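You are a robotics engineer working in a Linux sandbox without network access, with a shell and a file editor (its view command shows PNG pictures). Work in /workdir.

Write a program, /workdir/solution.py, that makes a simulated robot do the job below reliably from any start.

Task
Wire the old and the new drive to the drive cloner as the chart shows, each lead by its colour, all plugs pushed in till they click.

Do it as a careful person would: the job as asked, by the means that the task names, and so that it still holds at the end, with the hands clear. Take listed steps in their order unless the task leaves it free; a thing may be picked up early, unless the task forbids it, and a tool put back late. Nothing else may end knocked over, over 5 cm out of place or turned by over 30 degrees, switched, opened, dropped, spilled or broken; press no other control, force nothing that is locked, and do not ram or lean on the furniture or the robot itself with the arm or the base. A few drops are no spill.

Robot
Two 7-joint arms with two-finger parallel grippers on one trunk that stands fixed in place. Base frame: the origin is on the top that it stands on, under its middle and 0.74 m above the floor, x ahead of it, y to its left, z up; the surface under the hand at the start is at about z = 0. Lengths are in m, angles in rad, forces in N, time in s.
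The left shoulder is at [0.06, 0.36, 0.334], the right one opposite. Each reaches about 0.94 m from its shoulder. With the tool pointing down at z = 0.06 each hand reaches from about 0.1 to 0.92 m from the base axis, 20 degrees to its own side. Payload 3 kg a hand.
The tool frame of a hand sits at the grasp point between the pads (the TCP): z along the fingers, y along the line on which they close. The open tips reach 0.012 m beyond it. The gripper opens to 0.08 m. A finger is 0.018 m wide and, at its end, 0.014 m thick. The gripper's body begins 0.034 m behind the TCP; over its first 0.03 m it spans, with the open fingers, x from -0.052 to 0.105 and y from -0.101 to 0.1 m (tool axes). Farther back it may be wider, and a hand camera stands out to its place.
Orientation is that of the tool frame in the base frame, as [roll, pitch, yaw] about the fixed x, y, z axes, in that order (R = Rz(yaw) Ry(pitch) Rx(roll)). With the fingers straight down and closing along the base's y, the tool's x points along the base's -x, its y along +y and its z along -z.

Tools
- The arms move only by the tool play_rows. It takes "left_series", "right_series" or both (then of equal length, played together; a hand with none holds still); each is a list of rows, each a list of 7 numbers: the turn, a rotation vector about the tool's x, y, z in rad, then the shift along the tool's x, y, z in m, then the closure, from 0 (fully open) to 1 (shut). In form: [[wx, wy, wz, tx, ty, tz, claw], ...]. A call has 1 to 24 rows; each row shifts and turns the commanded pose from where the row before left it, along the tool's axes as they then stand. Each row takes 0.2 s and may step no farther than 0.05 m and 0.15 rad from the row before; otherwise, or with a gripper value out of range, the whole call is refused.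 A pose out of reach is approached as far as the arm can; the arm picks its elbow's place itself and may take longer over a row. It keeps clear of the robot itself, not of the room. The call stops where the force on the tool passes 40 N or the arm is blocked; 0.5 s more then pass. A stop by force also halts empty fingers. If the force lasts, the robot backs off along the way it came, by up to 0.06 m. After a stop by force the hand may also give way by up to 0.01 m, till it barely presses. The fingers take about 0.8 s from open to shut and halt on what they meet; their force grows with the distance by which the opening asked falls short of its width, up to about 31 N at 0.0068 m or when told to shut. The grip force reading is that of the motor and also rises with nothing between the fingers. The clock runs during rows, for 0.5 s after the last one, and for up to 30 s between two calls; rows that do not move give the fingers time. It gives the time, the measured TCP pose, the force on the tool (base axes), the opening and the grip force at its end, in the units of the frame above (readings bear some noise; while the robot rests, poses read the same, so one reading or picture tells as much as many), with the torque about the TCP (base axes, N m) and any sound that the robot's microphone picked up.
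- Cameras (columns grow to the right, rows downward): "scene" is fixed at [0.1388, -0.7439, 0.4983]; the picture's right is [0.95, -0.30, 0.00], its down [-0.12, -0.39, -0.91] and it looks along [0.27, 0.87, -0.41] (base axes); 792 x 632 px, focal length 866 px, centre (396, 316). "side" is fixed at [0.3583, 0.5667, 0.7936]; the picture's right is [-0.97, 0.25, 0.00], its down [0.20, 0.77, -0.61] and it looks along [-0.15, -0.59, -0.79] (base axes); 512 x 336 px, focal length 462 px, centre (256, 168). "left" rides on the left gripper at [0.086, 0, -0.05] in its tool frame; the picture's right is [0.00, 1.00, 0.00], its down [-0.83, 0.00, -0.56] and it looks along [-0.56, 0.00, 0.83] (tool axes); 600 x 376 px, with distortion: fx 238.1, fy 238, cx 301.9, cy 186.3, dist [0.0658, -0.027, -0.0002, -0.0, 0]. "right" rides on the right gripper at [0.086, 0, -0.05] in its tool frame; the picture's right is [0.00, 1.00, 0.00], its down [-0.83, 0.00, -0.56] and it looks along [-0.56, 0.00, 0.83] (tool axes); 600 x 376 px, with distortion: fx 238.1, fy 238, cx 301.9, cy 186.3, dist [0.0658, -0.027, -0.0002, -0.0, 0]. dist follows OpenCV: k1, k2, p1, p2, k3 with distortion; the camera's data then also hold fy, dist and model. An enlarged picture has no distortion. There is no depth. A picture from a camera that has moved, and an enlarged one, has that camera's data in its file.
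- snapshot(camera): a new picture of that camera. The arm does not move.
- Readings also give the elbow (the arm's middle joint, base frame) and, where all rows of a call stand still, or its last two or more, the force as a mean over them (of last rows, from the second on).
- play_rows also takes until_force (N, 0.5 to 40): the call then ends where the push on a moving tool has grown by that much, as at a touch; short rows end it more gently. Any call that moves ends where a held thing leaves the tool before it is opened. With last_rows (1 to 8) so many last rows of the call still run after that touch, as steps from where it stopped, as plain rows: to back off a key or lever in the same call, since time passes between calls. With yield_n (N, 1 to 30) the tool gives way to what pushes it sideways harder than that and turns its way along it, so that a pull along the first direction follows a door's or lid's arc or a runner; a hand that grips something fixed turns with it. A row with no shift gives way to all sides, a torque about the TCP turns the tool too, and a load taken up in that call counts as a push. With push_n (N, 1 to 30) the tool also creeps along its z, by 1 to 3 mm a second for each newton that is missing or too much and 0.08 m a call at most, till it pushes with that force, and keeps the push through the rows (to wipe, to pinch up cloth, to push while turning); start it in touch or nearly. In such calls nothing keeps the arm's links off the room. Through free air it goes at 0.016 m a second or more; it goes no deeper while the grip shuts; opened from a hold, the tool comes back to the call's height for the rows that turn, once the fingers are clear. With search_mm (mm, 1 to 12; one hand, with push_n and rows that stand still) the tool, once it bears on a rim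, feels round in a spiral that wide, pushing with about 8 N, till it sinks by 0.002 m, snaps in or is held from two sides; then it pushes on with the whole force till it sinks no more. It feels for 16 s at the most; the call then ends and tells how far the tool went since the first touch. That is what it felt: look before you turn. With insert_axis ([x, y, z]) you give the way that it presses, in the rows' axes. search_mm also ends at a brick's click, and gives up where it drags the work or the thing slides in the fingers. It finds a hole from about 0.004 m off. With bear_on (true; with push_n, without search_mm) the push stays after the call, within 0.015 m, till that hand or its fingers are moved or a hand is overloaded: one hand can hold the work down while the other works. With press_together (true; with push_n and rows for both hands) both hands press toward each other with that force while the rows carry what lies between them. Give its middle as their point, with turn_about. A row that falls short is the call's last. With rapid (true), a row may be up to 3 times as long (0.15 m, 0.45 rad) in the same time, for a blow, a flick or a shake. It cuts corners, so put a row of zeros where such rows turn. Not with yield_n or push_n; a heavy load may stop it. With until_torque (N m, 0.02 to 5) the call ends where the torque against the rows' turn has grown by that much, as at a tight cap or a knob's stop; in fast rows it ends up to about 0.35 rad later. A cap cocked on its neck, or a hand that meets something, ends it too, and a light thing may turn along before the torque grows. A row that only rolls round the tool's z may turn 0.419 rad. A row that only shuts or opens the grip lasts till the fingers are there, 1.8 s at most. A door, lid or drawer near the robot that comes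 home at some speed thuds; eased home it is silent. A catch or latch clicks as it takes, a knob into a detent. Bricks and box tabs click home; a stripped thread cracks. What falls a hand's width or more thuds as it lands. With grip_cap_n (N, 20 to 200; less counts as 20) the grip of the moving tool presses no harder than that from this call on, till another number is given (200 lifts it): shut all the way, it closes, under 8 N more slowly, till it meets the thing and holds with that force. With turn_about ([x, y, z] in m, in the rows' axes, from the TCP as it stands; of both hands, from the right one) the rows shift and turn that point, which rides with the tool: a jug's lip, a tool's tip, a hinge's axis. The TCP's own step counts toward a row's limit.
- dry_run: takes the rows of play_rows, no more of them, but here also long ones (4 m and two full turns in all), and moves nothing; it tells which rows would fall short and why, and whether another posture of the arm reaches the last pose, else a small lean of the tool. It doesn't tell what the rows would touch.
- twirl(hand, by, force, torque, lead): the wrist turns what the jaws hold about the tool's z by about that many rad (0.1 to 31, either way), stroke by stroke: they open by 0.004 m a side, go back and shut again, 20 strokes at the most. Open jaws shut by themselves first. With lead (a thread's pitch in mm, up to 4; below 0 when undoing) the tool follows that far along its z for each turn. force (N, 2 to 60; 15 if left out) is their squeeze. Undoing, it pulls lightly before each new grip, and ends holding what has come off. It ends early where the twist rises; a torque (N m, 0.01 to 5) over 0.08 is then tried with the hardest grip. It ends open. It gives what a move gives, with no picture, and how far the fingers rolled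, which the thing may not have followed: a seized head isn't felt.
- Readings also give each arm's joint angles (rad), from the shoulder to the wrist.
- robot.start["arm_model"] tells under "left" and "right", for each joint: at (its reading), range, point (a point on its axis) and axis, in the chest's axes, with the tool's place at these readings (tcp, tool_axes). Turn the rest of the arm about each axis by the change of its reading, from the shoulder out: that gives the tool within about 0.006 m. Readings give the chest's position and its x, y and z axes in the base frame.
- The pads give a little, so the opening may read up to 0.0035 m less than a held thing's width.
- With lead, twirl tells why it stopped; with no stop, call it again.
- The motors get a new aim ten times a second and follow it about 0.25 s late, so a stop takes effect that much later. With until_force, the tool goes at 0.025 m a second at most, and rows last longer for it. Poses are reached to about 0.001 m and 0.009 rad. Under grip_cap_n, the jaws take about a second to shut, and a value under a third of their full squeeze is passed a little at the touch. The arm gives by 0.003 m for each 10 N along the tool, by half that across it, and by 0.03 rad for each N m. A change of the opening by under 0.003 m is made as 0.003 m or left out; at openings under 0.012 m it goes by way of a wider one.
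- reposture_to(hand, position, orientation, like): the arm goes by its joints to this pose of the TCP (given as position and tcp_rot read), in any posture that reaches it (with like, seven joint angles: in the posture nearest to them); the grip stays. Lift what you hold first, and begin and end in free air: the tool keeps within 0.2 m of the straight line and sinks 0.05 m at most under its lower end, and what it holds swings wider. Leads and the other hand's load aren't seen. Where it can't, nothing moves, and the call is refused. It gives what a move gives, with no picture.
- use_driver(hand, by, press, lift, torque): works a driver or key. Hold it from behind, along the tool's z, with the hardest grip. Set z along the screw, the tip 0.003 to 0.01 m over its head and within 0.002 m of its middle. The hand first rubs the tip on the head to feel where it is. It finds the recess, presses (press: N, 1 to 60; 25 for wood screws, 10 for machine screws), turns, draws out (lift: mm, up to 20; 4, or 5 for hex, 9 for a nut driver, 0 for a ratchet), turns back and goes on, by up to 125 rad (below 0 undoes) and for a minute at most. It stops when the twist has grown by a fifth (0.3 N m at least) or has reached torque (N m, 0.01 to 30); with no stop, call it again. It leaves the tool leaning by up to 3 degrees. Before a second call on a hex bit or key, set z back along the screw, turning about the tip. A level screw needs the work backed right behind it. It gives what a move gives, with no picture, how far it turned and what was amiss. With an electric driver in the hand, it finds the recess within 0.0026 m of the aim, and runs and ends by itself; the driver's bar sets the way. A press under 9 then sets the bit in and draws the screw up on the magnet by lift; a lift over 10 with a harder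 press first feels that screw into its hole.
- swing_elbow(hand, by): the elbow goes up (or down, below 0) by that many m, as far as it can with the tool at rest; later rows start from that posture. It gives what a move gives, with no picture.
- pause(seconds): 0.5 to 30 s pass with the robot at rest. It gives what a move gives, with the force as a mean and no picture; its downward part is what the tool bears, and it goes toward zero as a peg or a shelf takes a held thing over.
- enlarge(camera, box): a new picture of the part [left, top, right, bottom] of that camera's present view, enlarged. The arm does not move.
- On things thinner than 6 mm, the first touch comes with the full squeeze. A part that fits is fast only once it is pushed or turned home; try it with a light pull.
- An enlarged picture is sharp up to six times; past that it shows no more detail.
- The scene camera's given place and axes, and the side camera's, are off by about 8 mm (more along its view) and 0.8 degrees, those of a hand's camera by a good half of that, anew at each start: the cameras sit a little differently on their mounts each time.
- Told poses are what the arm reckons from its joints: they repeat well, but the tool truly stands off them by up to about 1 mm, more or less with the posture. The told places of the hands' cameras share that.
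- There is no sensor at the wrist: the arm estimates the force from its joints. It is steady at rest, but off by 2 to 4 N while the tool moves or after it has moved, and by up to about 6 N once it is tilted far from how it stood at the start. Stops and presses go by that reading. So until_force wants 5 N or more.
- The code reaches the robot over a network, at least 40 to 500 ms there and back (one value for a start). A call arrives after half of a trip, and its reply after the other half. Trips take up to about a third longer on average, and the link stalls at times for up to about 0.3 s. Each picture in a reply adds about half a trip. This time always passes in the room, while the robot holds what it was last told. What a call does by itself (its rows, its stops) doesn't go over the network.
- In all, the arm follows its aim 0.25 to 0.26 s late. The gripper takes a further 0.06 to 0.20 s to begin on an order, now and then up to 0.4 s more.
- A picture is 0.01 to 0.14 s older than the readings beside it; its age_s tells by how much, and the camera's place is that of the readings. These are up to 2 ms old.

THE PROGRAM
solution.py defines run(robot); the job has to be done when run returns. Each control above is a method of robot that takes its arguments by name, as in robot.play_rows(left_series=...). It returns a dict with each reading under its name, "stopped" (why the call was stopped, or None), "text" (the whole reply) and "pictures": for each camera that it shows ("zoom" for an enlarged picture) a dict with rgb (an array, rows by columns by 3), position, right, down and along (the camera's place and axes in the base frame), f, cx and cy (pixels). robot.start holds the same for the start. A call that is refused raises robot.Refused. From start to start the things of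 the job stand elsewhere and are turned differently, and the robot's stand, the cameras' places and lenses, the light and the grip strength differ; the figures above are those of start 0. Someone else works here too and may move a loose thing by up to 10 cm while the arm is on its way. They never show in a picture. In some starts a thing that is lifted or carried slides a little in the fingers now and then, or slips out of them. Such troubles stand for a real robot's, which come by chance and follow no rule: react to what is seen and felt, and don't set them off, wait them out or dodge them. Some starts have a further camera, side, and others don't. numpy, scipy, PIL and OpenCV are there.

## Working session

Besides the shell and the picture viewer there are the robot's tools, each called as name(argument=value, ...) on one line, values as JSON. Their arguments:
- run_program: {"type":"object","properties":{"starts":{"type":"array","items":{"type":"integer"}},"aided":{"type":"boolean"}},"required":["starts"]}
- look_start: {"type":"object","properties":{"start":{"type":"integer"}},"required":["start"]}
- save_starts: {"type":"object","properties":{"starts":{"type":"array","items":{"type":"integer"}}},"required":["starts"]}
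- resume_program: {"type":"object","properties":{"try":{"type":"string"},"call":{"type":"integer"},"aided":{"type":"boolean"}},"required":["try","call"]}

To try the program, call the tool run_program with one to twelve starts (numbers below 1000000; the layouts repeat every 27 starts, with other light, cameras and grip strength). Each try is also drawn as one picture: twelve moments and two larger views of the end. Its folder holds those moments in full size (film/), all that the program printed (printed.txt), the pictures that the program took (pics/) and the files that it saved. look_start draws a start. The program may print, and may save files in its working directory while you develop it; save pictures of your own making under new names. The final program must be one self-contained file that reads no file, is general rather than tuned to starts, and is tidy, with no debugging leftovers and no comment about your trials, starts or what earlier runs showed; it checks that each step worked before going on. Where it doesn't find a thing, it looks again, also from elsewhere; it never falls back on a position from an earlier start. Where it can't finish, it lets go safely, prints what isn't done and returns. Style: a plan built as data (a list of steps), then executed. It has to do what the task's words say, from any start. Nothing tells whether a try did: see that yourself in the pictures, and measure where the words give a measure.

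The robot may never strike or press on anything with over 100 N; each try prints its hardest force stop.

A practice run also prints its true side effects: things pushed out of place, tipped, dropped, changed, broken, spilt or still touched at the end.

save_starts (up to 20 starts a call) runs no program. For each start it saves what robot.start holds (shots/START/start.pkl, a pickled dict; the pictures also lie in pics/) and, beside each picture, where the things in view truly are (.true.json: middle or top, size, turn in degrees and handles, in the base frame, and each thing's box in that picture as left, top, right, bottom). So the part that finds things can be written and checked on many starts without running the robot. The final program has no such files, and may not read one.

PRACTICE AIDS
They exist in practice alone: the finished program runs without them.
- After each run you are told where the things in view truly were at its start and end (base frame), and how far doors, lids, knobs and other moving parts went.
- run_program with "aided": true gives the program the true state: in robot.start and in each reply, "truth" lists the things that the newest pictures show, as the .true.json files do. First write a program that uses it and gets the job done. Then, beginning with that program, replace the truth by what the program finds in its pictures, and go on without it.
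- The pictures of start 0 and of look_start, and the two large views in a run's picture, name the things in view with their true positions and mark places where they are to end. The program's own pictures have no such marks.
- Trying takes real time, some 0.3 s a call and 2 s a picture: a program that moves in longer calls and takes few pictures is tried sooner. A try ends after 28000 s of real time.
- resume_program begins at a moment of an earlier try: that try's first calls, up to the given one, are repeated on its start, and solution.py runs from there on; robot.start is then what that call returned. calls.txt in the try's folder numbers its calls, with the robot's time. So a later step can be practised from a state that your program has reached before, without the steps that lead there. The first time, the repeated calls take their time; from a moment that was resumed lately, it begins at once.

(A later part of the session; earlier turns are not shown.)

```bash
cd /workdir && cat src/p5_job.py && cat dev/wrap.py && cat dev/build.sh
```

```text
# ---------------------------------------------------------------- the job

# Camera places for mapping the leads: toward the arm's own side, out from the devices, and the lean.
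SURVEY_STATIONS = ((0.22, 0.0, -0.75), (0.08, 0.16, -0.32), (-0.06, 0.0, -0.75), (-0.2, 0.16, -0.32))
STANDOFF = TONGUE_LENGTH + 0.011


def seat_of(port, gap=0.0):
    """The pose of a plug that is home in the port, or that stands `gap` short of it."""
    return port.pose.shifted(-(PLUG_LENGTH / 2 + gap) * port.pose.axes[:, 0])


def centred(hold):
    """A plug's pose in the tool once the fingers have squared it between them."""
    level = tool_pose(np.zeros(3), 0.0)
    plug = level @ hold
    return level.inverse() @ Pose(plug.place * [1, 0, 1], turn([0.0, -plug.pitch, 0.0]))


class Job:
    """What is known of the bench, and the actions that the steps are made of."""

    def __init__(self, robot):
        self.arms = [Arm(robot, side) for side in SHOULDERS]
        self.row = self.scene = self.colour = None
        self.wiring, self.kinds, self.order = [], {}, []
        self.turns = dict.fromkeys(COLOURS, 0)
        self.clicked, self.doubtful, self.checked = set(), set(), set()
        self.tried = []
        self.hold = self.origin = None

    # ---- hands

    def park(self, arm):
        arm.aim_fingers(FULL_OPENING)
        arm.glide(arm.pose.lifted_to(max(arm.pose.place[2], 0.36)))
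        arm.travel(tool_pose([0.3, 0.66 * arm.outward, 0.42], 0.6 * arm.outward), within=0.02)

    def park_both(self, attempt):
        for arm in sorted(self.arms, key=lambda arm: arm is not self.arm):
            self.park(arm)

    def use(self, arm):
        if arm is not self.arm:
            self.park(self.arm)
            self.arm = arm

    def easiest_arm(self, *poses):
        return min(self.arms, key=lambda arm: max(map(arm.strain, poses)) + 0.001 * (arm is not self.arm))

    def let_go(self):
        """Open the fingers a little and raise the hand."""
        arm = self.arm
        self.origin = self.scene = None
        if arm.pose.place[2] < HOVER_Z - 0.01:
            if arm.claw > 0.99:
                arm.set_fingers(max(arm.opening + 0.008, 0.016))
            arm.glide(arm.pose.lifted_to(HOVER_Z), stride=0.02)

    def recover(self):
        """After a setback: put back what the hand still holds, and let go."""
        arm = self.arm
        if self.origin is not None and arm.opening > 0.001:
            here = arm.pose
            if here.place[2] > 0.035:
                here = here.shifted(-0.012 * self.row.axes[:, 0]).lifted_to(CARRY_Z)
            arm.glide(here, self.origin.lifted_to(here.place[2]), stride=0.015, until_force=12)
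            arm.lower_to(arm.pose.lifted_to(self.origin.place[2]))
        self.let_go()

    # ---- looking

    def look_from(self, place, yaw, lean, points=None):
        self.arm.aim_fingers(FULL_OPENING)
        self.arm.travel(tool_pose_for_camera(place, yaw, lean), within=0.03)
        self.arm.set_fingers(FULL_OPENING)
        return self.arm.look(points)

    def find_devices(self, attempt):
        place = np.array([[0.24, 0.0, 0.38], [0.3, 0.1, 0.4], [0.3, -0.1, 0.4]])[attempt % 3]
        self.row = find_row(self.look_from(place, 0.0, -0.26))
        if self.row is None:
            raise Setback("the devices are not seen")

    def find_ports(self, attempt, arm):
        """Measure the ports with this arm's camera, which calibrates the camera as well."""
        self.use(arm)
        arm.calibration, views, pads = Calibration(), [], None
        for index, aside in enumerate(arm.outward * np.array([0.2, 0.12, 0.0, -0.12, -0.2]) * (1 - 0.1 * attempt)):
            depth, height = ((0.13, 0.18), (0.17, 0.21))[(index + attempt) % 2]
            part = self.row.to_base(box_corners([0.0, 0.15, 0.02]) + [0.0, aside, 0.035])
            views.append(self.look_from(self.row.to_base([-depth, aside, height]), self.row.yaw, 0.0, part))
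            if index == attempt:
                fingers = arm.look(arm.pose.to_base(box_corners([0.02, 0.058, 0.012])))
                pads = sight_pads(fingers, arm.pose, arm.opening)
        arm.ports, mount = adjust_ports(self.row, pads, views)
        arm.calibration = Calibration(mount, white_balance(pads))
        middle = np.mean([port.pose.place for port in arm.ports], axis=0)
        self.row = level_pose(at_height(middle, 0.0), arm.ports[0].pose.yaw)

    def read_wiring(self, attempt):
        """Read from the chart which colour goes to which port; each lead must join ports of one kind."""
        place = self.row.to_base([0.03 * attempt, 0.0, 0.38])
        whole = self.look_from(place, self.row.yaw, 0.0)
        pixels = np.concatenate(list(chart_lines(whole, self.row).values()))
        box = box_corners([45.0, 20.0, 0.0])[:, :2]
        close = self.arm.look(whole.camera.place + whole.rays((pixels[::5, None] + box).reshape(-1, 2)))
        wiring = read_chart(chart_lines(close, self.row))
        kinds = {(colour, port.kind) for colour, port in zip(wiring, self.arm.ports)}
        if len(wiring) != PORT_COUNT or len(kinds) != len(COLOURS):
            raise Setback("the chart is not made out")
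        self.wiring, self.kinds, self.order = wiring, dict(kinds), list(COLOURS)

    def survey(self, attempt):
        """Map the leads, unless the map still holds; each further attempt looks from other places."""
        if any("pop" in arm.heard for arm in self.arms):
            self.check_ports(attempt)
        if self.scene is None:
            width, depth, height = ((1.0, 0.0, 0.32), (0.8, 0.04, 0.3), (0.6, 0.07, 0.33))[attempt % 3]
            stations = [(self.row.to_base([-out - depth, self.arm.outward * aside * width, height]), lean + 2 * depth)
                        for aside, out, lean in SURVEY_STATIONS]
            if self.arm.outward * self.row.to_local(self.arm.pose.place)[1] < 0:
                stations.reverse()
            views = [self.look_from(place, self.row.yaw, lean) for place, lean in stations]
            self.scene = Scene(views, self.row, self.kinds)
        return [self.lead(colour, 0.5 if attempt < 2 else 0.25) for colour in self.order]

    def ports_of(self, colour):
        return [index for index, wanted in enumerate(self.wiring) if wanted == colour]

    def lead(self, colour, least_match):
        """A lead as the map shows it; a plug that is seen in its port without a click is in doubt."""
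        indices, plugs = self.ports_of(colour), self.scene.plugs(colour, least_match)
        seats = [seat_of(self.arm.ports[index]) for index in indices]
        for index, seat in zip(indices, seats):
            elsewhere = [plug for plug in plugs if np.linalg.norm(plug.pose.place - seat.place) > 0.008]
            if len(elsewhere) < len(plugs) and index not in self.clicked:
                self.clicked.add(index)
                self.doubtful.add(index)
                self.checked.discard(index)
            plugs = elsewhere
        home = {end for end, index in enumerate(indices) if index in self.clicked}
        plugs = sorted(plugs[:2 - len(home)], key=lambda plug: -self.row.to_local(plug.pose.place)[1])
        return Lead(colour, self.row, seats, home, dict(zip(sorted({0, 1} - home), plugs)))

    def surroundings(self, leads, lead, end):
        earlier = [other for rank, other in enumerate(leads)
                   if other is not lead and (rank < leads.index(lead) or len(other.home) == 2)]
        return Surroundings(self.scene, lead, end, earlier, self.tried)

    # ---- handling

    def take(self, grip):
        """Check from close by that the plug still lies there, then go down and grip."""
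        arm, self.scene = self.arm, None
        self.tried.append(grip.tool.place)
        hover = grip.tool.lifted_to(HOVER_Z)
        nearer = hover.shifted((grip.plug.pose.place - hover.place) * LEVEL / 2)
        arm.aim_fingers(grip.opening)
        arm.travel(nearer if arm.strain(nearer) <= arm.strain(hover) + 0.005 else hover)
        spread = np.array([0.002, 0.002, 0.0005, 0.1, 0.1, 0.1])
        plug = fit_plug([arm.look(grip.plug.frame(0.01))], grip.plug, spread, CLOSE_REACHES)
        shift = (plug.pose.place - grip.plug.pose.place) * LEVEL
        if plug.match < 0.55 * grip.plug.match or np.linalg.norm(shift) > 0.006:
            raise Setback(f"the {plug.colour} plug is no longer where it was seen")
        tool = grip.tool.shifted(shift).turned(0.0 if grip.slack else wrapped(plug.pose.yaw - grip.plug.pose.yaw))
        if device_gap(tool, self.row) < 0.002:
            tool = grip.tool
        above = tool.lifted_to(max(GUARDED_Z, tool.place[2] + 0.015))
        arm.move(tool.lifted_to(HOVER_Z), above, within=0.001, stride=0.02)
        if arm.lower_to(tool.shifted(-0.001 * UP) if grip.slack else tool) > 0.0055:
            raise Setback(f"the fingers come down on something beside the {plug.colour} plug")
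        arm.set_fingers(0.0)
        least, most = (0.0008, 0.0085) if grip.slack else 2 * plug.half[1] + np.array([-0.003, 0.001])
        if not least < arm.opening < most:
            raise Setback(f"the fingers close to {arm.opening:.4f} m on the {plug.colour} lead")
        self.origin, self.hold = arm.pose, centred(arm.pose.inverse() @ plug.pose)
        return plug

    def draw_out(self, candidates, must_gain):
        """Bring that one of the plugs to a better place for which it is easiest; tell whether one was moved."""
        best = (np.inf, None, None, None)
        for around in candidates:
            for grip, arm in product(around.side_grips()[:1] + around.cord_grips(), self.arms):
                price = grip.cost + 100 * arm.strain(grip.tool) + 0.3 * (arm is not self.arm)
                if arm.strain(grip.tool) < 0.02 and price < best[0]:
                    cost, goal = around.open_place(grip, arm, must_gain)
                    best = min(best, (price + cost, grip, arm, goal), key=lambda choice: choice[0])
        _, grip, arm, goal = best
        if goal is None:
            return False
        self.use(arm)
        self.checked.clear()
        self.take(grip)
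        height = max(arm.pose.place[2], TIP + (0.012 if grip.slack else 0.014))
        arm.carry(arm.pose.lifted_to(height), goal.lifted_to(height))
        arm.lower_to(goal)
        self.tried.pop()
        self.let_go()
        return True

    def measure_hold(self, plug, port):
        """Measure how the plug sits between the fingers, and where the port shows beside it."""
        arm = self.arm
        expected = plug.at(arm.pose @ self.hold)
        view = arm.look(np.concatenate([expected.frame(0.003), port.pose.to_base(box_corners([0.0, 0.014, 0.007]))]))
        spread = np.array([0.004, 0.0007, 0.003, 0.02, 0.2, 0.02])
        for ahead, pitch in product((0.0, -0.005, 0.005), (0.0, -0.3, 0.3)):
            start = expected.at(expected.pose.nudged(np.array([ahead, 0, 0, 0, pitch, 0])))
            held = fit_plug([view], start, spread, (0.003, 0.002, 0.001, 0.0005))
            if held.match > 0.7:
                break
        else:
            raise Setback(f"the {plug.colour} plug is not made out between the fingers")
        self.hold = arm.pose.inverse() @ held.pose
        for _, seen in find_rims(view, port.pose, (0.018, -0.01, 0.01)):
            eye, spot = port.pose.to_local([view.camera.place, seen.pose.place])
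            on_face = spot - (spot - eye) * spot[0] / (spot[0] - eye[0])
            if seen.kind == port.kind and np.linalg.norm(on_face) < 0.003:
                return Port(port.kind, port.pose.shifted(port.pose.axes @ on_face))
        return port

    def offering(self, port, gap):
        """The tool pose that holds the plug square to the port, `gap` short of home."""
        seat = seat_of(port, gap)
        tool = tool_pose(np.zeros(3), port.pose.yaw, max(-(tool_pose(np.zeros(3), 0.0) @ self.hold).pitch, -0.03))
        return tool.shifted(seat.place - (tool @ self.hold).place)

    def push_home(self, port):
        """Push straight in, feeling for the opening; tell whether the plug clicked."""
        arm, inward = self.arm, port.pose.axes[:, 0]
        clicks = arm.heard.count("snap")
        arm.play([np.zeros(6)] * 5, push_n=28, search_mm=4, insert_axis=list(map(float, inward @ arm.pose.axes)))
        short = -seat_of(port).to_local((arm.pose @ self.hold).place)[0]
        if arm.heard.count("snap") == clicks and short < 0.005:
            arm.glide(arm.pose.shifted(0.012 * inward), stride=0.002, until_force=12)
        return arm.heard.count("snap") > clicks

    def plug_in(self, grip, index):
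        """Carry a plug to its port, push it in till it clicks, let go, and see that it sits."""
        arm, port = self.arm, self.arm.ports[index]
        self.checked.clear()
        plug = self.take(grip)
        arm.carry(arm.pose.lifted_to(CARRY_Z), self.offering(port, STANDOFF + 0.02).lifted_to(CARRY_Z))
        for _ in range(3):
            arm.carry(self.offering(port, STANDOFF), within=0.001)
            seen = self.measure_hold(plug, port)
            home = self.offering(seen, 0.0)
            if not -0.012 < self.hold.place[0] < 0.0005 or abs(home.pitch) > 0.45 or device_gap(home, self.row) < 0:
                raise Setback(f"the {plug.colour} plug has slid too far between the fingers")
            arm.carry(self.offering(seen, TONGUE_LENGTH + 0.003), within=0.0007)
            if self.push_home(seen):
                break
            arm.glide(arm.pose.shifted(-0.015 * port.pose.axes[:, 0]), stride=0.005)
        else:
            raise Setback(f"the {plug.colour} plug does not click into port {index + 1}")
        self.clicked.add(index)
        self.tried.pop()
        self.let_go()
        self.check_port(index)
        if index not in self.clicked:
            raise Setback(f"the {plug.colour} plug has not stayed in port {index + 1}")

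    def check_port(self, index):
        """From just above a port, see whether its plug is there; if it is in doubt, press it home again."""
        port = self.arm.ports[index]
        home = Plug(self.wiring[index], port.kind, seat_of(port))
        spread = np.array([0.004, 0.001, 0.0001, 0.03, 0.05, 0.05])
        plug = fit_plug([self.arm.look(home.frame(0.008))], home, spread, CLOSE_REACHES)
        offset = home.pose.to_local(plug.pose.place)
        if plug.match < 0.45 or np.any(np.abs(offset[1:]) > 0.004):
            self.clicked.discard(index)
        elif index in self.doubtful or offset[0] < -0.002:
            self.doubtful.add(index)
            self.take(Grip(plug, side_grip_pose(plug), 2 * plug.half[1] + 0.011, 0.0, 0.0))
            self.origin = None
            self.push_home(port)
            self.let_go()
        self.doubtful.discard(index)
        self.checked.add(index)

    # ---- the steps of the wiring

    def check_ports(self, attempt):
        """Look at the plugs not seen since a lead was last handled; after a pop, all are in doubt."""
        for arm in self.arms:
            self.doubtful |= self.clicked if "pop" in arm.heard else set()
            arm.heard = ""
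        for index in sorted(self.clicked - self.checked):
            port = self.arm.ports[index]
            hover = side_grip_pose(Plug(self.wiring[index], port.kind, seat_of(port))).lifted_to(HOVER_Z)
            self.use(self.easiest_arm(hover))
            self.arm.aim_fingers(0.04)
            self.arm.travel(hover)
            self.check_port(index)

    def choose_lead(self, attempt):
        """Settle the order of the leads that are not in yet, and take up the first of them."""
        self.colour = None
        if len(self.clicked) < PORT_COUNT:
            leads = self.survey(attempt)
            self.order = lead_order(self.scene, leads, self.turns)
            self.colour = next((colour for colour in self.order if set(self.ports_of(colour)) - self.clicked), None)
        if self.colour:
            self.turns[self.colour] += 1

    def make_room(self, attempt):
        """Move the plugs of later leads away from where this lead is going to hang."""
        for _ in range(6 - 2 * attempt if self.colour else 0):
            leads = self.survey(attempt)
            current = leads[self.order.index(self.colour)]
            in_the_way = [self.surroundings(leads, lead, end) for lead in leads for end, plug in lead.loose.items()
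                          if lead is not current and current.overhang(plug.pose.place) > 0.003]
            if not self.draw_out(in_the_way, must_gain=True):
                return

    def connect_end(self, attempt, ends):
        """Plug in an end of the lead, so that `ends` of them are in; first bring its plugs to good places."""
        for draws in range(6):
            if not self.colour or len(self.clicked.intersection(self.ports_of(self.colour))) >= ends:
                return
            leads = self.survey(attempt)
            lead = leads[self.order.index(self.colour)]
            if len(lead.home) + len(lead.loose) < 2 and (attempt < 3 or not lead.loose):
                raise Setback(f"a {lead.colour} plug is not seen")
            plugs = [self.surroundings(leads, lead, end) for end in lead.loose]
            choices, awkward = self.ways_in(plugs, tolerance=1.0 + draws + attempt)
            unease = min((choice[0] for choice in choices), default=0.0)
            if awkward and (draws < 3 or len(awkward) == len(plugs)) and self.draw_out(awkward, must_gain=False):
                continue
            if unease > 0.01 and draws < 5 and self.draw_out(plugs, must_gain=True):
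                continue
            if not choices:
                raise Setback(f"there is no room to grip the {lead.colour} lead")
            _, grip, arm, index = min(choices, key=lambda choice: choice[0] + 0.002 * choice[1].cost)
            self.use(arm)
            self.plug_in(grip, index)
        if len(self.clicked.intersection(self.ports_of(self.colour))) < ends:
            raise Setback(f"the {self.colour} plug is still hard to get at")

    def ways_in(self, plugs, tolerance):
        """The ways to plug in a lead's loose ends, each with its partner's unease; and the awkward plugs."""
        choices, awkward = [], []
        for around in plugs:
            lead, end = around.lead, around.end
            approach = side_grip_pose(around.plug.at(lead.seats[end]), back=STANDOFF + 0.02).lifted_to(CARRY_Z)
            grips = [(grip, self.easiest_arm(grip.tool, approach)) for grip in around.side_grips()]
            grips = [(grip, arm) for grip, arm in grips if max(map(arm.strain, (grip.tool, approach))) < 0.02]
            if not grips or grips[0][0].clash + 3 * around.caught() > tolerance:
                awkward.append(around)
            if grips:
                partner = lead.loose.get(1 - end)
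                unease = lead.unease(1 - end, partner.pose.place, around.earlier) if partner else 0.0
                choices.append((unease, *grips[0], self.ports_of(lead.colour)[end]))
        return choices, awkward


# ---------------------------------------------------------------- the plan

@dataclass
class Step:
    aim: str
    action: object
    arguments: tuple = ()
    attempts: int = 3
    essential: bool = False


def build_plan(job):
    """All steps of the job. The spare rounds do nothing unless a lead is left over."""
    preparation = [Step("move the hands out of the view", job.park_both, essential=True),
                   Step("find the devices", job.find_devices, essential=True),
                   *(Step(f"find the ports with the {arm.side} camera", job.find_ports, (arm,), 4, essential=True)
                     for arm in job.arms),
                   Step("read the chart", job.read_wiring, essential=True)]
    one_lead = [Step("choose the next lead", job.choose_lead),
                Step("make room for the lead", job.make_room),
                Step("plug in one end of the lead", job.connect_end, (1,), 5),
                Step("plug in the other end of the lead", job.connect_end, (2,), 5)]
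    check = [Step("check the plugs", job.check_ports)]
    spare_rounds = 2 * (2 * one_lead + check)
    return preparation + len(COLOURS) * one_lead + check + spare_rounds


def carry_out(job, step):
    """Try a step till it works or its attempts are used up; tell whether it worked."""
    setbacks = (Setback, job.arm.robot.Refused)
    for attempt in range(step.attempts):
        try:
            step.action(attempt, *step.arguments)
            return True
        except setbacks as setback:
            print(f"Trying to {step.aim}: {setback}.")
            with suppress(*setbacks):
                job.recover()
    return False


def run(robot):
    job = Job(robot)
    for step in build_plan(job):
        if not carry_out(job, step) and step.essential:
            break
    carry_out(job, Step("clear the hands", job.park_both))
    missing = [f"port {index + 1}" for index in range(PORT_COUNT) if index not in job.clicked - job.doubtful]
    print(f"Not done: no plug sits in {', '.join(missing)} (from the left)." if missing else "All plugs are in.")


# ================= development instrumentation (not part of the final program)
import pickle as _pk, functools as _ft, time as _tm
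_LOG=open('log.txt','w'); _N=[0]; _J=[None]
def _mm(v): return np.round(np.asarray(v)*1000,1).tolist()
def _log(*a):
    j=_J[0]
    print('[%d t=%.0f]'%(_N[0],max(a.readings['clock'] for a in j.arms) if j else 0),*a,file=_LOG,flush=True)
def _wrapm(cls,name,before=None,after=None):
    f=getattr(cls,name)
    @_ft.wraps(f)
    def g(*a,**k):
        if before: before(*a,**k)
        try: r=f(*a,**k)
        except Setback as e:
            if not getattr(e,'logged',0): _log('SETBACK in',name,e); e.logged=1
            raise
        if after: after(r,*a,**k)
        return r
    setattr(cls,name,g)
_wrapm(Job,'__init__',after=lambda r,j,robot:_J.__setitem__(0,j))
def _pl(p): return '%s %s yaw %.0f pitch %.0f roll %.0f m%.2f'%(p.colour,_mm(p.pose.place),np.degrees(p.pose.yaw),np.degrees(p.pose.pitch),np.degrees(np.arctan2(p.pose.axes[2,1],p.pose.axes[2,2])),p.match)
def _tl(t): return '%s yaw %.0f lean %.0f'%(_mm(t.place),np.degrees(yaw_of(-t.axes[:,0])),-np.degrees(t.pitch))
def _aplay(r,arm,steps,**o):
    _N[0]+=(len(steps)+23)//24
    R=arm.readings
    if r: r=r.replace('the force on the tool changed by as much as was asked','TOUCH').replace('it sank and bears again, or is held from two sides','SANK').split('; the commanded')[0].replace('stopped in ','')
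    if r or 'push_n' in o or R.get('heard'): _log('  play',arm.side,[v for k,v in o.items() if k!='insert_axis'],'->',r,R.get('heard'),_mm(arm.pose.place),'F',R[arm.side+'_contact_force'],'w',R[arm.side+'_width'],[v for k,v in R.items() if 'since the first' in k])
_wrapm(Arm,'play',after=_aplay)
_V=[0]
def _vinit(r,v,picture,cal):
    _N[0]+=1; _V[0]+=1; v.n=_N[0]
    _pk.dump(dict(pic={k:(cv2.imencode('.png',np.asarray(x))[1] if k=='rgb' else x) for k,x in picture.items()},mount=cal.mount,gains=cal.gains),open('v%04d.pkl'%v.n,'wb'))
_wrapm(View,'__init__',after=_vinit)
def _survey(leads,j,*a):
    sc=j.scene
    if getattr(sc,'logged',0): return
    sc.logged=1
    _log('survey',j.arm.side,[v.n for v in sc.views])
    for c in COLOURS:
        for p in sc.plugs(c,0.2): _log('      ',_pl(p))
    _pk.dump(dict(views=[v.n for v in sc.views],row=(j.row.place,j.row.axes),clicked=set(j.clicked),order=list(j.order),tried=list(j.tried),side=j.arm.side,ports=[(p.kind,p.pose.place,p.pose.axes) for p in j.arm.ports]),open('s%04d.pkl'%_N[0],'wb'))
_wrapm(Job,'survey',after=_survey)
_fit=fit_plug
def fit_plug(views,plug,spread,*a):
    r=_fit(views,plug,spread,*a)
    if len(views)==1:
        _log('  fit',views[0].n,_pl(r),'moved',_mm(plug.pose.to_local(r.pose.place)))
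        im=np.clip(views[0].rgb,0,255).astype(np.uint8)
        for p in views[0].project(r.pose.to_base(outline(r,r.pose.to_local(views[0].camera.place))[0])): cv2.circle(im,(int(np.clip(p[0],-9,999)+.5),int(np.clip(p[1],-9,999)+.5)),1,(255,255,255),-1)
        cv2.imwrite('fit%04d.jpg'%views[0].n,im[...,::-1])
    return r
_wrapm(Job,'find_ports',after=lambda r,j,a,arm:_log('ports',arm.side,'mount',_mm(arm.calibration.mount),[_mm(p.pose.place) for p in arm.ports]))
_wrapm(Job,'read_wiring',after=lambda r,j,a:_log('wiring',j.wiring))
_wrapm(Job,'choose_lead',after=lambda r,j,a:j.colour and _log('#### order',j.order,j.colour))
_wrapm(Job,'connect_end',before=lambda j,a,e:j.colour and _log('== connect',j.colour,e,'attempt',a))
_wrapm(Job,'take',before=lambda j,g:_log('take',j.arm.side,_pl(g.plug),'tool',_tl(g.tool),'clash %.1f cost %.1f slack %.3f strain %.3f'%(g.clash,g.cost,g.slack,j.arm.strain(g.tool))),after=lambda r,j,g:_log('  took w',j.arm.opening,_tl(j.arm.pose),j.arm.readings[j.arm.side+'_joint angles']))
_wrapm(Job,'draw_out',before=lambda j,pl,must_gain:pl and _log('DRAW',[(p.plug.colour,p.end) for p in pl],must_gain),after=lambda r,j,pl,must_gain:pl and _log('  drawn',r,_tl(j.arm.pose)))
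_wrapm(Surroundings,'open_place',after=lambda r,su,g,*a:_log('       option',g.plug.colour,_mm(g.plug.pose.place),'slack %.3f grip %.1f place %.1f'%(g.slack,g.cost,r[0]),r[1] and _tl(r[1])))
_wrapm(Job,'make_room')
_wrapm(Job,'ways_in',after=lambda r,j,*a,**k:_log('  ways',[(i,'unease %.3f clash %.1f'%(u,g.clash),arm.side) for u,g,arm,i in r[0]],'awkward',[p.end for p in r[1]]))
def _trav(r,arm,*a,**k):
    _N[0]+=1
    if arm.readings['stopped']: _log('  TRAVEL STOP',arm.readings['stopped'])
_wrapm(Arm,'travel',after=_trav)
_wrapm(Job,'plug_in',before=lambda j,g,i:_log('PLUG into',i))
_wrapm(Job,'measure_hold',after=lambda r,j,pl,port:_log('  hold',_mm(j.hold.place),'pitch %.1f'%np.degrees((tool_pose(np.zeros(3),0.0)@j.hold).pitch),'rim',_mm(port.pose.to_local(r.pose.place)) if r is not port else None))
_wrapm(Job,'push_home',after=lambda r,j,port:_log('  pushed',r,'short',_mm(seat_of(port).to_local((j.arm.pose@j.hold).place))))
for _n in ('check_port','check_ports','find_devices','park'): _wrapm(Job,_n)

_LIMIT=1500
def _watch(*a,**k):
    j=_J[0]
    if max(m.readings['clock'] for m in j.arms)>_LIMIT: raise SystemExit('dev time limit')
_wrapm(Job,'survey',before=_watch)
import builtins as _b
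def print(*a,**k):
    if k: return _b.print(*a,**k)
    if not str(a[0]).startswith('Trying'): _log('PRINT',*a); _b.print(*a)
#!/bin/bash
cd /workdir
if [ "$1" = clean ]; then cat src/p*.py > solution.py; else cat src/p*.py dev/wrap.py $1 > solution.py; fi
python -c "import ast;ast.parse(open('solution.py').read())" && wc -l solution.py
```

```bash
cd /workdir && cat src/p2_ports.py src/p3_leads.py && cat dev/common.py dev/seq.py && ls dev runs
```

```text
# ---------------------------------------------------------------- devices, ports and chart

@dataclass
class Port:
    """A port; its frame sits on the device's face, with x pointing in and y to the left."""
    kind: str
    pose: Pose


def find_row(view):
    """The frame at the middle of the foot of the devices' dark front faces, or None."""
    xs, ys = np.arange(0.2, 0.62, 0.002), np.arange(-0.5, 0.5, 0.002)
    ground = np.stack([*np.meshgrid(xs, ys, indexing="ij"), np.zeros((len(xs), len(ys)))], axis=-1)
    pixels = view.project(ground)
    seen = view.shows(pixels) & view.above_fingers(pixels)
    grey = sample(view.grey(), pixels)
    on_lead = sample(view.other_tints(), pixels) > 0.6
    dark = seen & ~on_lead & (grey < 0.56 * np.median(grey[seen & (ground[..., 0] < 0.4)]))
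    dark = ndimage.binary_opening(dark, np.ones((5, 12)))
    dark &= largest_patch(ndimage.binary_dilation(dark, np.ones((3, 21))))
    foot = np.c_[xs[dark.argmax(axis=0)], ys][dark.any(axis=0)]
    if len(foot) < 100:
        return None

    def on_line(yaw):
        depth = foot @ heading(yaw)[:2]
        close = np.abs(depth[:, None] - depth) < 0.004
        return foot[close[close.sum(axis=1).argmax()]]

    line = max(map(on_line, np.radians(np.arange(-35, 35.1, 1))), key=len)
    slope, intercept = np.polyfit(line[:, 1], line[:, 0], 1)
    middle = (line[0, 1] + line[-1, 1]) / 2
    return level_pose([intercept + slope * middle, middle, 0.0], -np.arctan(slope))


def pad_edges(opening):
    """Tool-frame edges between the dark pads and the light fingers: points, directions, light side."""
    points, along, outward = [], [], []
    for side, t in product((-1, 1), np.linspace(0, 1, 10)):
        points += [[0.00875, side * (opening / 2 + 0.00946), -0.004 + 0.011 * t],
                   [0.007 - 0.014 * t, side * (opening / 2 + 0.00803), -0.00594]]
        along += [[0, 0, 1], [1, 0, 0]]
        outward += [[0, side, 0]] * 2
    return np.array(points), np.array(along, float), np.array(outward, float)


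def sight_pads(view, tool, opening):
    """Find the pads' edges, whose places are known, in a picture of the open fingers."""
    points, along, outward = pad_edges(opening)
    points, along, outward = tool.to_base(points), along @ tool.axes.T, outward @ tool.axes.T
    _, normals = normals_in(view, points, along, outward)
    shifts = np.array(list(product(np.arange(-0.015, 0.0151, 0.001), repeat=3)))
    pixels = view.project(points + shifts[:, None])
    grey, gap = view.grey(1.5), 0.0012 * view.pixels_per_metre(tool.place)
    contrast = np.log(sample(grey, pixels + gap * normals) + 10) - np.log(sample(grey, pixels - gap * normals) + 10)
    fit = np.sum(np.minimum(contrast, 0.9) * view.shows(pixels, gap + 1), axis=1)
    shift = shifts[fit > fit.max() - 0.3].mean(axis=0)
    for reach in (2 * gap, gap):
        found, strength = search_across(view.grey(), view.project(points + shift), normals, reach, [(1, 1), (-1, -1)])
        sighting = Sighting(view, points, found, normals)
        shift = solve(lambda x: sighting.misses(points + x) / 0.4, shift, np.full(3, 0.01))
    if np.mean((np.abs(sighting.misses(points + shift)) < 1.2) & (strength > 8)) < 0.75:
        raise Setback("the finger pads are not made out")
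    return sighting


def white_balance(pads):
    """Channel gains that make the light fingers beside the pads a neutral grey."""
    beside = (pads.found + 5 * pads.normals).round().astype(int)
    columns, rows = beside[pads.view.shows(beside)].T
    colours = pads.view.rgb[rows, columns]
    return np.clip(np.median(colours[:, 1:2] / np.maximum(colours, 1), axis=0), 0.85, 1.15)


def rim_edges(kind):
    """Points on the middle of a port's light rim, in the port's frame, with direction and outside."""
    half_width, half_height = RIM_WIDTHS[kind] / 2, RIM_HEIGHT / 2
    points, along, outward = [], [], []
    for side in (-1, 1):
        for t in np.linspace(-0.8, 0.8, 7):
            points.append([0, t * half_width, side * half_height])
            along.append([0, 1, 0])
            outward.append([0, 0, side])
        for t in np.linspace(-0.5, 0.5, 4):
            points.append([0, side * half_width, t * half_height])
            along.append([0, 0, 1])
            outward.append([0, side, 0])
    return np.array(points), np.array(along, float), np.array(outward, float)


def sight_rim(view, port):
    """Fit a rim that shows about where `port` says: the edges found, and the port as seen."""
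    points, along, outward = rim_edges(port.kind)
    pose, scale = port.pose, view.pixels_per_metre(port.pose.place)
    side, grey = max(1.5, 0.0008 * scale), view.grey(max(0.6, 0.0002 * scale))
    for reach in (0.0012, 0.0007):
        base = pose.to_base(points)
        pixels, normals = normals_in(view, base, along @ pose.axes.T, outward @ pose.axes.T)
        found, strength = search_across(grey, pixels, normals, max(1.5, reach * scale),
                                        [(0, 2), (side, -1), (-side, -1)])
        sighting = Sighting(view, points, found, normals)
        pose = pose.shifted(solve(lambda x: sighting.misses(base + x) / 0.3, np.zeros(3), np.full(3, 0.004)))
    good = (np.abs(sighting.misses(pose.to_base(points))) < max(0.7, 0.0002 * scale)) & (strength > 5)
    return Sighting(view, points[good], found[good], normals[good]), Port(port.kind, pose)


def find_rims(view, face, span):
    """Sightings of the ports on the plane of `face`, within (sideways, lowest, highest) of its origin."""
    cell = 0.0004
    ys, zs = np.arange(-span[0], span[0], cell), np.arange(span[1], span[2], cell)
    plane = np.stack([np.zeros((len(zs), len(ys))), *np.meshgrid(ys, zs)], axis=-1)
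    pixels = view.project(face.to_base(plane))
    flat = np.log(sample(view.grey(0.5), pixels) + 20).astype(np.float32)
    candidates = []
    for kind, width in RIM_WIDTHS.items():
        reach = np.round((np.array([width, RIM_HEIGHT]) / 2 + 0.002) / cell).astype(int)
        dy, dz = np.meshgrid(*(np.arange(-n, n + 1) * cell for n in reach))
        off_rim = np.maximum(np.abs(dy) - width / 2, np.abs(dz) - RIM_HEIGHT / 2)
        pattern = np.exp(-0.5 * (off_rim / 0.0005) ** 2).astype(np.float32)
        match = np.pad(cv2.matchTemplate(flat, pattern, cv2.TM_CCOEFF_NORMED), [(n, n) for n in reach[::-1]])
        match *= ndimage.minimum_filter(view.shows(pixels), pattern.shape)
        for i, j in np.argwhere((match > 0.47) & (match == ndimage.maximum_filter(match, 15))):
            sighting, port = sight_rim(view, Port(kind, Pose(face.to_base(plane[i, j]), face.axes)))
            share = len(sighting.points) / len(rim_edges(kind)[0])
            if share > 0.88:
                candidates.append((share + match[i, j], sighting, port))
    rims = []
    for _, sighting, port in sorted(candidates, key=lambda candidate: -candidate[0]):
        if all(abs(other.pose.to_local(port.pose.place)[1]) > 0.02 for _, other in rims):
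            rims.append((sighting, port))
    return rims


def adjust_ports(row, pads, views):
    """The ports from left to right and the camera's mount error, fitted to all views together."""
    ports, sightings = [], []
    for view in views:
        for sighting, port in find_rims(view, row, (0.34, 0.008, 0.062)):
            same = [k for k, other in enumerate(ports) if other.kind == port.kind
                    and np.linalg.norm(other.pose.place - port.pose.place) < 0.016]
            sightings.append((same[0] if same else len(ports), sighting))
            ports += [] if same else [port]
    if len(ports) != PORT_COUNT:
        raise Setback(f"{len(ports)} ports are seen instead of {PORT_COUNT}")
    places = np.array([port.pose.place for port in ports])

    def misses(x):
        moved, wobble = places + x[6:30].reshape(-1, 3), x[30:].reshape(-1, 3)
        rims = [s.misses(s.points @ row.axes.T + moved[k] + wobble[views.index(s.view)], x[:6]) for k, s in sightings]
        return np.concatenate([pads.misses(pads.points, x[:6]) / 0.5, np.concatenate(rims) / 0.3])

    spread = np.r_[[0.005] * 3, [0.005] * 3, [0.02] * 24, [0.0003] * 3 * len(views)]
    x = solve(misses, np.zeros(len(spread)), spread)
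    places = places + x[6:30].reshape(-1, 3)
    order = np.argsort(-row.to_local(places)[:, 1])
    yaw = -np.arctan(np.polyfit(places[:, 1], places[:, 0], 1)[0])
    return [Port(ports[k].kind, level_pose(places[k], yaw)) for k in order], x[:6]


def chart_lines(view, row):
    """Per colour, the pixels of the largest patch that lies beyond the devices."""
    lines = {}
    for colour in COLOURS:
        marked = view.tint(colour) > 0.35
        rays = view.rays(np.argwhere(marked)[:, ::-1])
        drop = (view.camera.place[2] - DEVICE_HEIGHT) / np.maximum(-rays[:, 2:], 0.05)
        spots = row.to_local(view.camera.place + rays * drop)
        marked[marked] = (spots[:, 0] > 0.11) & (np.abs(spots[:, 1]) < 0.3)
        if not marked.any():
            raise Setback(f"the chart's {colour} line is not seen")
        lines[colour] = np.argwhere(marked & largest_patch(ndimage.binary_dilation(marked, iterations=3)))[:, ::-1]
    return lines


def read_chart(lines):
    """The colour of the line that ends at each of the chart's ports, from left to right."""
    ends = []
    for colour, pixels in lines.items():
        left = pixels[:, 0] >= (pixels[:, 0].min() + pixels[:, 0].max()) / 2
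        ends += [(leg[leg[:, 1].argmax(), 0], colour) for leg in (pixels[left], pixels[~left]) if len(leg)]
    return [colour for _, colour in sorted(ends, reverse=True)]


# ---------------------------------------------------------------- plugs and cords

CLOSE_REACHES = (0.004, 0.002, 0.001, 0.0005)


@dataclass
class Plug:
    colour: str
    kind: str
    pose: Pose
    match: float = 0.0

    @property
    def half(self):
        return np.array([PLUG_LENGTH, PLUG_WIDTHS[self.kind], PLUG_HEIGHT]) / 2

    @property
    def tail(self):
        """Where the cord leaves the plug."""
        return self.pose.to_base([-TAIL_OFFSET, 0.0, 0.0])

    def frame(self, margin):
        """The corners of a box round the whole plug."""
        return self.pose.to_base(box_corners(self.half + [TONGUE_LENGTH, 0, 0] + margin))

    def at(self, pose):
        return Plug(self.colour, self.kind, pose, self.match)


def lines_cross_box(eye, points, centre, half):
    with np.errstate(divide="ignore", invalid="ignore"):
        bounds = (centre - eye + np.array([-half, half])[:, None]) / (points - eye)
    return bounds.min(axis=0).max(axis=1) < bounds.max(axis=0).min(axis=1)


def outline(plug, eye):
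    """Plug-frame points on the outline of body and relief from `eye`, with direction and outside."""
    ahead, rear = np.eye(3)[0], PLUG_LENGTH / 2
    boxes = [(np.zeros(3), plug.half, PLUG_ROUNDING),
             (-(rear + RELIEF[0] / 2) * ahead, RELIEF / 2, 0.0),
             (-(rear + RELIEF[0] + 0.01) * ahead, np.array([0.01, CORD_RADIUS, CORD_RADIUS]), 0.0),
             ((rear + TONGUE_LENGTH / 2) * ahead, np.array([TONGUE_LENGTH / 2, plug.half[1] - 0.0025, 0.0023]), 0.0)]
    edges = []
    for index, (centre, half, rounding) in enumerate(boxes[:2]):
        for along, first, second in product(np.eye(3), (-1, 1), (-1, 1)):
            faces = first * np.roll(along, 1), second * np.roll(along, 2)
            if sum((eye - centre) @ face > half @ np.abs(face) for face in faces) != 1:
                continue
            reach = (half - rounding) @ along
            steps = np.linspace(-0.85, 0.85, int(reach / 0.001) + 1)[:, None]
            points = centre + sum(faces) * (half - rounding) + steps * reach * along
            outward = unit(np.cross(along, points - eye))
            outward *= np.sign(outward @ sum(faces))[:, None]
            points = points + rounding * outward
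            free = ~np.any([lines_cross_box(eye, points, box[0], box[1] + 0.0004)
                            for k, box in enumerate(boxes) if k != index], axis=0)
            edges.append(np.stack([points, np.tile(along, (len(points), 1)), outward])[:, free])
    return np.concatenate(edges, axis=1)


def fit_plug(views, plug, spread, reaches=(0.004, 0.002, 0.001)):
    """The plug moved so that its outline fits the views, with the share of the outline that does."""
    change, fitting = np.zeros(6), []
    for reach in reaches:
        pose, sightings, count = plug.pose.nudged(change), [], 0
        for view in views:
            scale = view.pixels_per_metre(pose.place)
            points, along, outward = outline(plug, pose.to_local(view.camera.place))
            pixels, normals = normals_in(view, pose.to_base(points), along @ pose.axes.T, outward @ pose.axes.T)
            gap = max(1.2, 0.0002 * scale)
            found, strength = search_across(view.tint(plug.colour), pixels, normals, max(2.0, reach * scale),
                                            [(-gap, 1), (gap, -1)])
            visible = view.shows(pixels, 4) & (sample(view.other_tints(plug.colour), pixels - gap * normals) < 0.5)
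            good = visible & view.shows(found, 4) & (strength > 0.25)
            sightings.append((Sighting(view, points[good], found[good], normals[good]), max(0.4, 0.00015 * scale)))
            count += max(visible.sum(), 0.6 * len(points)) if visible.any() else 0

        def misses(x):
            moved = plug.pose.nudged(x)
            return np.concatenate([s.misses(moved.to_base(s.points)) / noise for s, noise in sightings])

        change = solve(misses, change, spread)
        fitting = np.abs(misses(change)) < 2.5
    return Plug(plug.colour, plug.kind, plug.pose.nudged(change), np.sum(fitting) / max(count, 1))


def point_cloud(views, colour):
    """Places on one lead: each of its pixels is given the height at which the other views agree."""
    heights, clouds = np.arange(-0.008, 0.066, 0.002), []
    support = [np.maximum(view.tint(colour), 0.5 * view.other_tints(colour)) + 0.02 for view in views]
    for view in views:
        pixels = np.argwhere(view.tint(colour) > 0.45)[:, ::-1]
        rays = view.rays(pixels)
        usable = view.above_fingers(pixels) & (rays[:, 2] < -0.3)
        pixels, rays = pixels[usable], rays[usable]
        places = view.camera.place + rays[:, None] * ((heights - view.camera.place[2]) / rays[:, 2:])[..., None]
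        agreement, witnesses = np.ones(places.shape[:2]), np.zeros(places.shape[:2])
        for other, image in zip(views, support):
            if other is not view:
                there = other.project(places)
                seen = other.shows(there) & other.above_fingers(there)
                agreement *= np.where(seen, sample(image, there), 0.55)
                witnesses += seen
        agreement = agreement ** (1 / (len(views) - 1)) * (witnesses > 0) * (1 - 2 * np.abs(heights))
        volume = np.zeros((*view.rgb.shape[:2], len(heights)), np.float32)
        volume[pixels[:, 1], pixels[:, 0]] = agreement
        pooled = cv2.GaussianBlur(volume, (0, 0), 2.5)[pixels[:, 1], pixels[:, 0]]
        weights = np.maximum(pooled - 0.85 * pooled.max(axis=1, keepdims=True), 0) + 1e-12
        weights *= np.abs(heights - heights[pooled.argmax(axis=1), None]) < 0.015
        weights /= weights.sum(axis=1, keepdims=True)
        clouds.append(np.sum(places * weights[..., None], axis=1)[np.sum(agreement * weights, axis=1) > 0.36])
    return np.concatenate(clouds)


def spot_plugs(cloud, others, colour, kind):
    """Rough guesses at a lead's plugs, from the shape that its cloud has from above; best first."""
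    cell, reach = 0.0015, 24
    corner = cloud[:, :2].min(axis=0) - reach * cell
    edges = [np.arange(low, high + reach * cell, cell) for low, high in zip(corner, cloud[:, :2].max(axis=0))]
    own, covered = (cv2.morphologyEx((np.histogramdd(points[:, :2], edges)[0] > 0).astype(np.float32),
                                     cv2.MORPH_CLOSE, np.ones((3, 3))) for points in (cloud, others))
    top = own - (1 - own) * (1 - covered)
    offsets = np.stack(np.meshgrid(*[np.arange(-reach, reach + 1) * cell] * 2, indexing="ij"), axis=-1)
    yaws, scores = np.radians(np.arange(-180, 180, 10)), []
    for yaw in yaws:
        x, y = offsets @ heading(yaw)[:2], np.abs(offsets @ heading(yaw + np.pi / 2)[:2])
        outside = np.maximum(np.abs(x) - PLUG_LENGTH / 2, y - PLUG_WIDTHS[kind] / 2)
        tail = (x < -PLUG_LENGTH / 2 - 0.002) & (x > -PLUG_LENGTH / 2 - 0.016)
        parts = [(outside < -0.0005, 0.5), (tail & (y < 0.003), 0.2),
                 ((outside > 0.002) & (outside < 0.006) & ~(tail & (y < 0.007)), -0.3)]
        scores.append(cv2.filter2D(top, -1, sum(weight * part / part.sum() for part, weight in parts)))
    best, guesses = np.max(scores, axis=0), []
    while best.max() > 0.25 and len(guesses) < 4:
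        i, j = np.unravel_index(best.argmax(), best.shape)
        place = corner + (np.array([i, j]) + 0.5) * cell
        near = cloud[np.argsort(np.linalg.norm(cloud[:, :2] - place, axis=1))[:150]]
        z = max(np.median(near[:, 2]), PLUG_HEIGHT / 2)
        guesses.append(Plug(colour, kind, level_pose([*place, z], yaws[np.argmax([s[i, j] for s in scores])])))
        best[max(i - 10, 0):i + 11, max(j - 10, 0):j + 11] = 0
    return guesses


def trace_cord(plug, cloud, length=0.16, step=0.005):
    """Points along a plug's cord, a step apart, from where it leaves the plug."""
    trace, direction, gaps = [plug.tail], -plug.pose.axes[:, 0], 0
    while len(trace) * step < length and gaps < 4:
        offsets = (cloud - trace[-1] - 1.4 * step * direction) * [1, 1, 0.5]
        near = cloud[np.linalg.norm(offsets, axis=1) < 0.0055]
        gaps = 0 if len(near) > 8 else gaps + 1
        if not gaps:
            direction = unit(0.3 * direction + 0.7 * unit(near.mean(axis=0) - trace[-1]))
        trace.append(trace[-1] + step * direction)
    return np.array(trace[:len(trace) - gaps])


class Scene:
    """The leads as a set of views shows them: a cloud of points and up to two plugs for each."""

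    def __init__(self, views, row, kinds):
        self.views, self.kinds, self.clouds, self._plugs = views, kinds, {}, {}
        for colour in COLOURS:
            cloud = point_cloud(views, colour)
            ahead, aside = row.to_local(cloud)[:, 0], np.abs(row.to_local(cloud)[:, 1])
            farthest = np.where(aside > ROW_HALF_LENGTH, 0.12, 0.0)
            self.clouds[colour] = cloud[(ahead < farthest) & (ahead > -0.45) & (aside < 0.5)]

    def points(self, without=None):
        return np.concatenate([cloud for colour, cloud in self.clouds.items() if colour != without])

    def plugs(self, colour, least_match=0.5):
        """The lead's plugs, the best fitting one first."""
        if colour not in self._plugs:
            cloud, found = self.clouds[colour], []
            spread = np.array([0.005, 0.005, 0.004, 0.25, 0.2, 0.3])
            for guess in spot_plugs(cloud, self.points(colour), colour, self.kinds[colour]) if len(cloud) else []:
                plug = fit_plug(self.views, guess, spread)
                if all(np.linalg.norm(plug.pose.place - p.pose.place) > 0.009 or plug.match > p.match for p in found):
                    found = [plug, *(p for p in found if np.linalg.norm(plug.pose.place - p.pose.place) > 0.009)]
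            self._plugs[colour] = sorted(found, key=lambda plug: -plug.match)[:2]
        return [plug for plug in self._plugs[colour] if plug.match > least_match]


import sys, pickle, glob, json, numpy as np, cv2
sys.path.insert(0,'/workdir/dev')
from mont import mont
def load_src(*names):
    import types
    m=types.ModuleType('sol'); sys.modules['sol']=m
    files=sorted(glob.glob('/workdir/src/p*.py'))
    for f in files:
        exec(compile(open(f).read(),f,'exec'),m.__dict__)
    return m
S=load_src()
STARTS=[0,7,8,13,15,17,20,23]
def data(s,run='007'): return pickle.load(open(f'/workdir/runs/{run}_start{s}/data.pkl','rb'))
KINDS=dict(red='data',blue='data',yellow='power',green='power')
def truth(s):
    out={}
    for f in glob.glob(f'/workdir/shots/{s}/pics/*.true.json'):
        j=json.load(open(f))
        for t in (j if isinstance(j,list) else j.get('things',j)): out[t['name']]=t
    return out
def draw_plug(im,view,plug,k=1,col=(255,255,255)):
    pts,_,_=S.outline(plug,plug.pose.to_local(view.camera.place))
    for p in view.project(plug.pose.to_base(pts)): cv2.circle(im,tuple(np.round(((p+.5)*k-.5)*16).astype(int).tolist()),12,col,-1,cv2.LINE_AA,4)
def to8(view,k=1):
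    im=np.clip(view.rgb,0,255).astype(np.uint8)
    return cv2.resize(im,None,fx=k,fy=k,interpolation=cv2.INTER_CUBIC) if k!=1 else im.copy()
def topmap(scene,x0=0.03,x1=0.47,y0=-0.48,y1=0.48,res=0.0016,traces=True):
    im=np.full((int((x1-x0)/res),int((y1-y0)/res),3),40,np.uint8)
    P=lambda p:(int((p[1]-y0)/res),int((p[0]-x0)/res))
    C=dict(red=(1,.1,.1),yellow=(1,1,0),green=(0,1,0),blue=(.2,.4,1))
    allp=[(p[2],c,p) for c,cl in scene.clouds.items() for p in cl]
    for z,c,p in sorted(allp,key=lambda a:a[0]):
        j,i=P(p)
        if 0<=i<im.shape[0] and 0<=j<im.shape[1]:
            w=np.clip((z-0.006)/0.04,0,1); im[i,j]=(np.array(C[c])*(150+105*min(1,3*w))*(1-w)+255*w)
    for c in scene.clouds:
        for pl in scene.plugs(c):
            h=pl.half; q=pl.pose.to_base(np.array([[1,1,0],[1.6,0,0],[1,-1,0],[-1,-1,0],[-1,1,0]])*h)
            cv2.polylines(im,[np.array([P(p) for p in q])],True,(255,255,255),1)
            if traces:
                for p in S.trace_cord(pl,scene.clouds[c]): cv2.circle(im,P(p),0,(255,0,255),-1)
    return im
def truth(s):
    th={}
    for f in glob.glob(f'/workdir/shots/{s}/pics/*.true.json'):
        for t in json.load(open(f))['things']:
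            if 'plug' in t['name']: th[(t['name'],tuple(t['centre']))]=t
    return list(th.values())
def getview(run,n):
    d=pickle.load(open(f'/workdir/runs/{run}/v{n:04d}.pkl','rb')); p=dict(d['pic']); p['rgb']=cv2.imdecode(p['rgb'],1)
    return S.View(p,S.Calibration(d['mount'],d['gains']))
def getscene(run,n):
    d=pickle.load(open(f'/workdir/runs/{run}/s{n:04d}.pkl','rb'))
    row=S.Pose(*d['row']); sc=S.Scene([getview(run,k) for k in d['views']],row,KINDS)
    sc.row=row; sc.d=d; sc.ports=[S.Port(k,S.Pose(p,a)) for k,p,a in d['ports']]
    return sc
def surveys(run): return sorted(int(f[-8:-4]) for f in glob.glob(f'/workdir/runs/{run}/s[0-9]*.pkl'))
def ortho(views,row,z=0.006,x0=-0.36,x1=0.03,y0=-0.42,y1=0.42,res=0.0014):
    xs,ys=np.arange(x1,x0,-res),np.arange(y1,y0,-res)
    g=row.to_base(np.stack([*np.meshgrid(xs,ys,indexing='ij'),np.full((len(xs),len(ys)),z)],-1))
    best=np.full(g.shape[:2],9.); im=np.zeros((*g.shape[:2],3),np.uint8)
    for v in views:
        px=v.project(g).astype(np.float32); ok=v.shows(px)&v.above_fingers(px)
        dist=np.where(ok,views.index(v)*0.+np.abs(row.to_local(v.camera.place)[1])+0.3*(row.to_local(v.camera.place)[0]>-0.1),9)
        w=cv2.remap(np.clip(v.rgb,0,255).astype(np.uint8),px[...,0],px[...,1],cv2.INTER_CUBIC)
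        m=dist<best; im[m]=w[m]; best[m]=dist[m]
    return im
"""seq.py run [first last | n n n ...] : surveys of a try seen from above; near-duplicates are left out"""
from common import *
run=sys.argv[1]; ns=surveys(run)
if len(sys.argv)==4: ns=[n for n in ns if int(sys.argv[2])<=n<=int(sys.argv[3])]
elif len(sys.argv)>2: ns=list(map(int,sys.argv[2:]))
import re
log=open(f'/workdir/runs/{run}/log.txt').read().split('\n')
def plugs(n):
    out=[]; on=False
    for l in log:
        if l.startswith(f'[{n} ') and 'survey' in l: on=True; continue
        if on:
            m=re.search(r'\]\s+(red|yellow|green|blue) \[(.*?)\]',l)
            if not m: break
            out.append(eval(m.group(2)))
    return np.array(out).reshape(-1,3)
keep=[]; last=None
for n in ns:
    p=plugs(n)
    if last is None or not len(p) or not len(last) or np.linalg.norm(p[:,None]-last,axis=2).min(axis=1).max()>5: keep.append(n); last=p
ns=keep; ims=[]
for n in ns:
    d=pickle.load(open(f'/workdir/runs/{run}/s{n:04d}.pkl','rb'))
    ims.append(ortho([getview(run,k) for k in d['views']],S.Pose(*d['row']),x0=-0.3,res=0.0018))
mont(ims,'/workdir/dev/m1.png',4,None,[str(n) for n in ns])
dev:
build.sh
cal0.npy
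cal7.pkl
collect1.py
common.py
fing.py
lay.py
lib0.py
m1.png
m2.png
m3.py
meas.py
mont.py
seq.py
t1.py
t2.py
t3.py
t4.py
t5.py
t6.py
t7.py
t8.py
t9.py
truths.py
wrap.py
x1.py
x2.py
x3.py

runs:
003_start0
004_start0
005_start0
006_start0
007_start0
007_start13
007_start15
007_start17
007_start20
007_start23
007_start7
007_start8
008_start0
008_start13
009_start0
010_start0
011_start0
012_start0
012_start13
013_start13
014_start13
```

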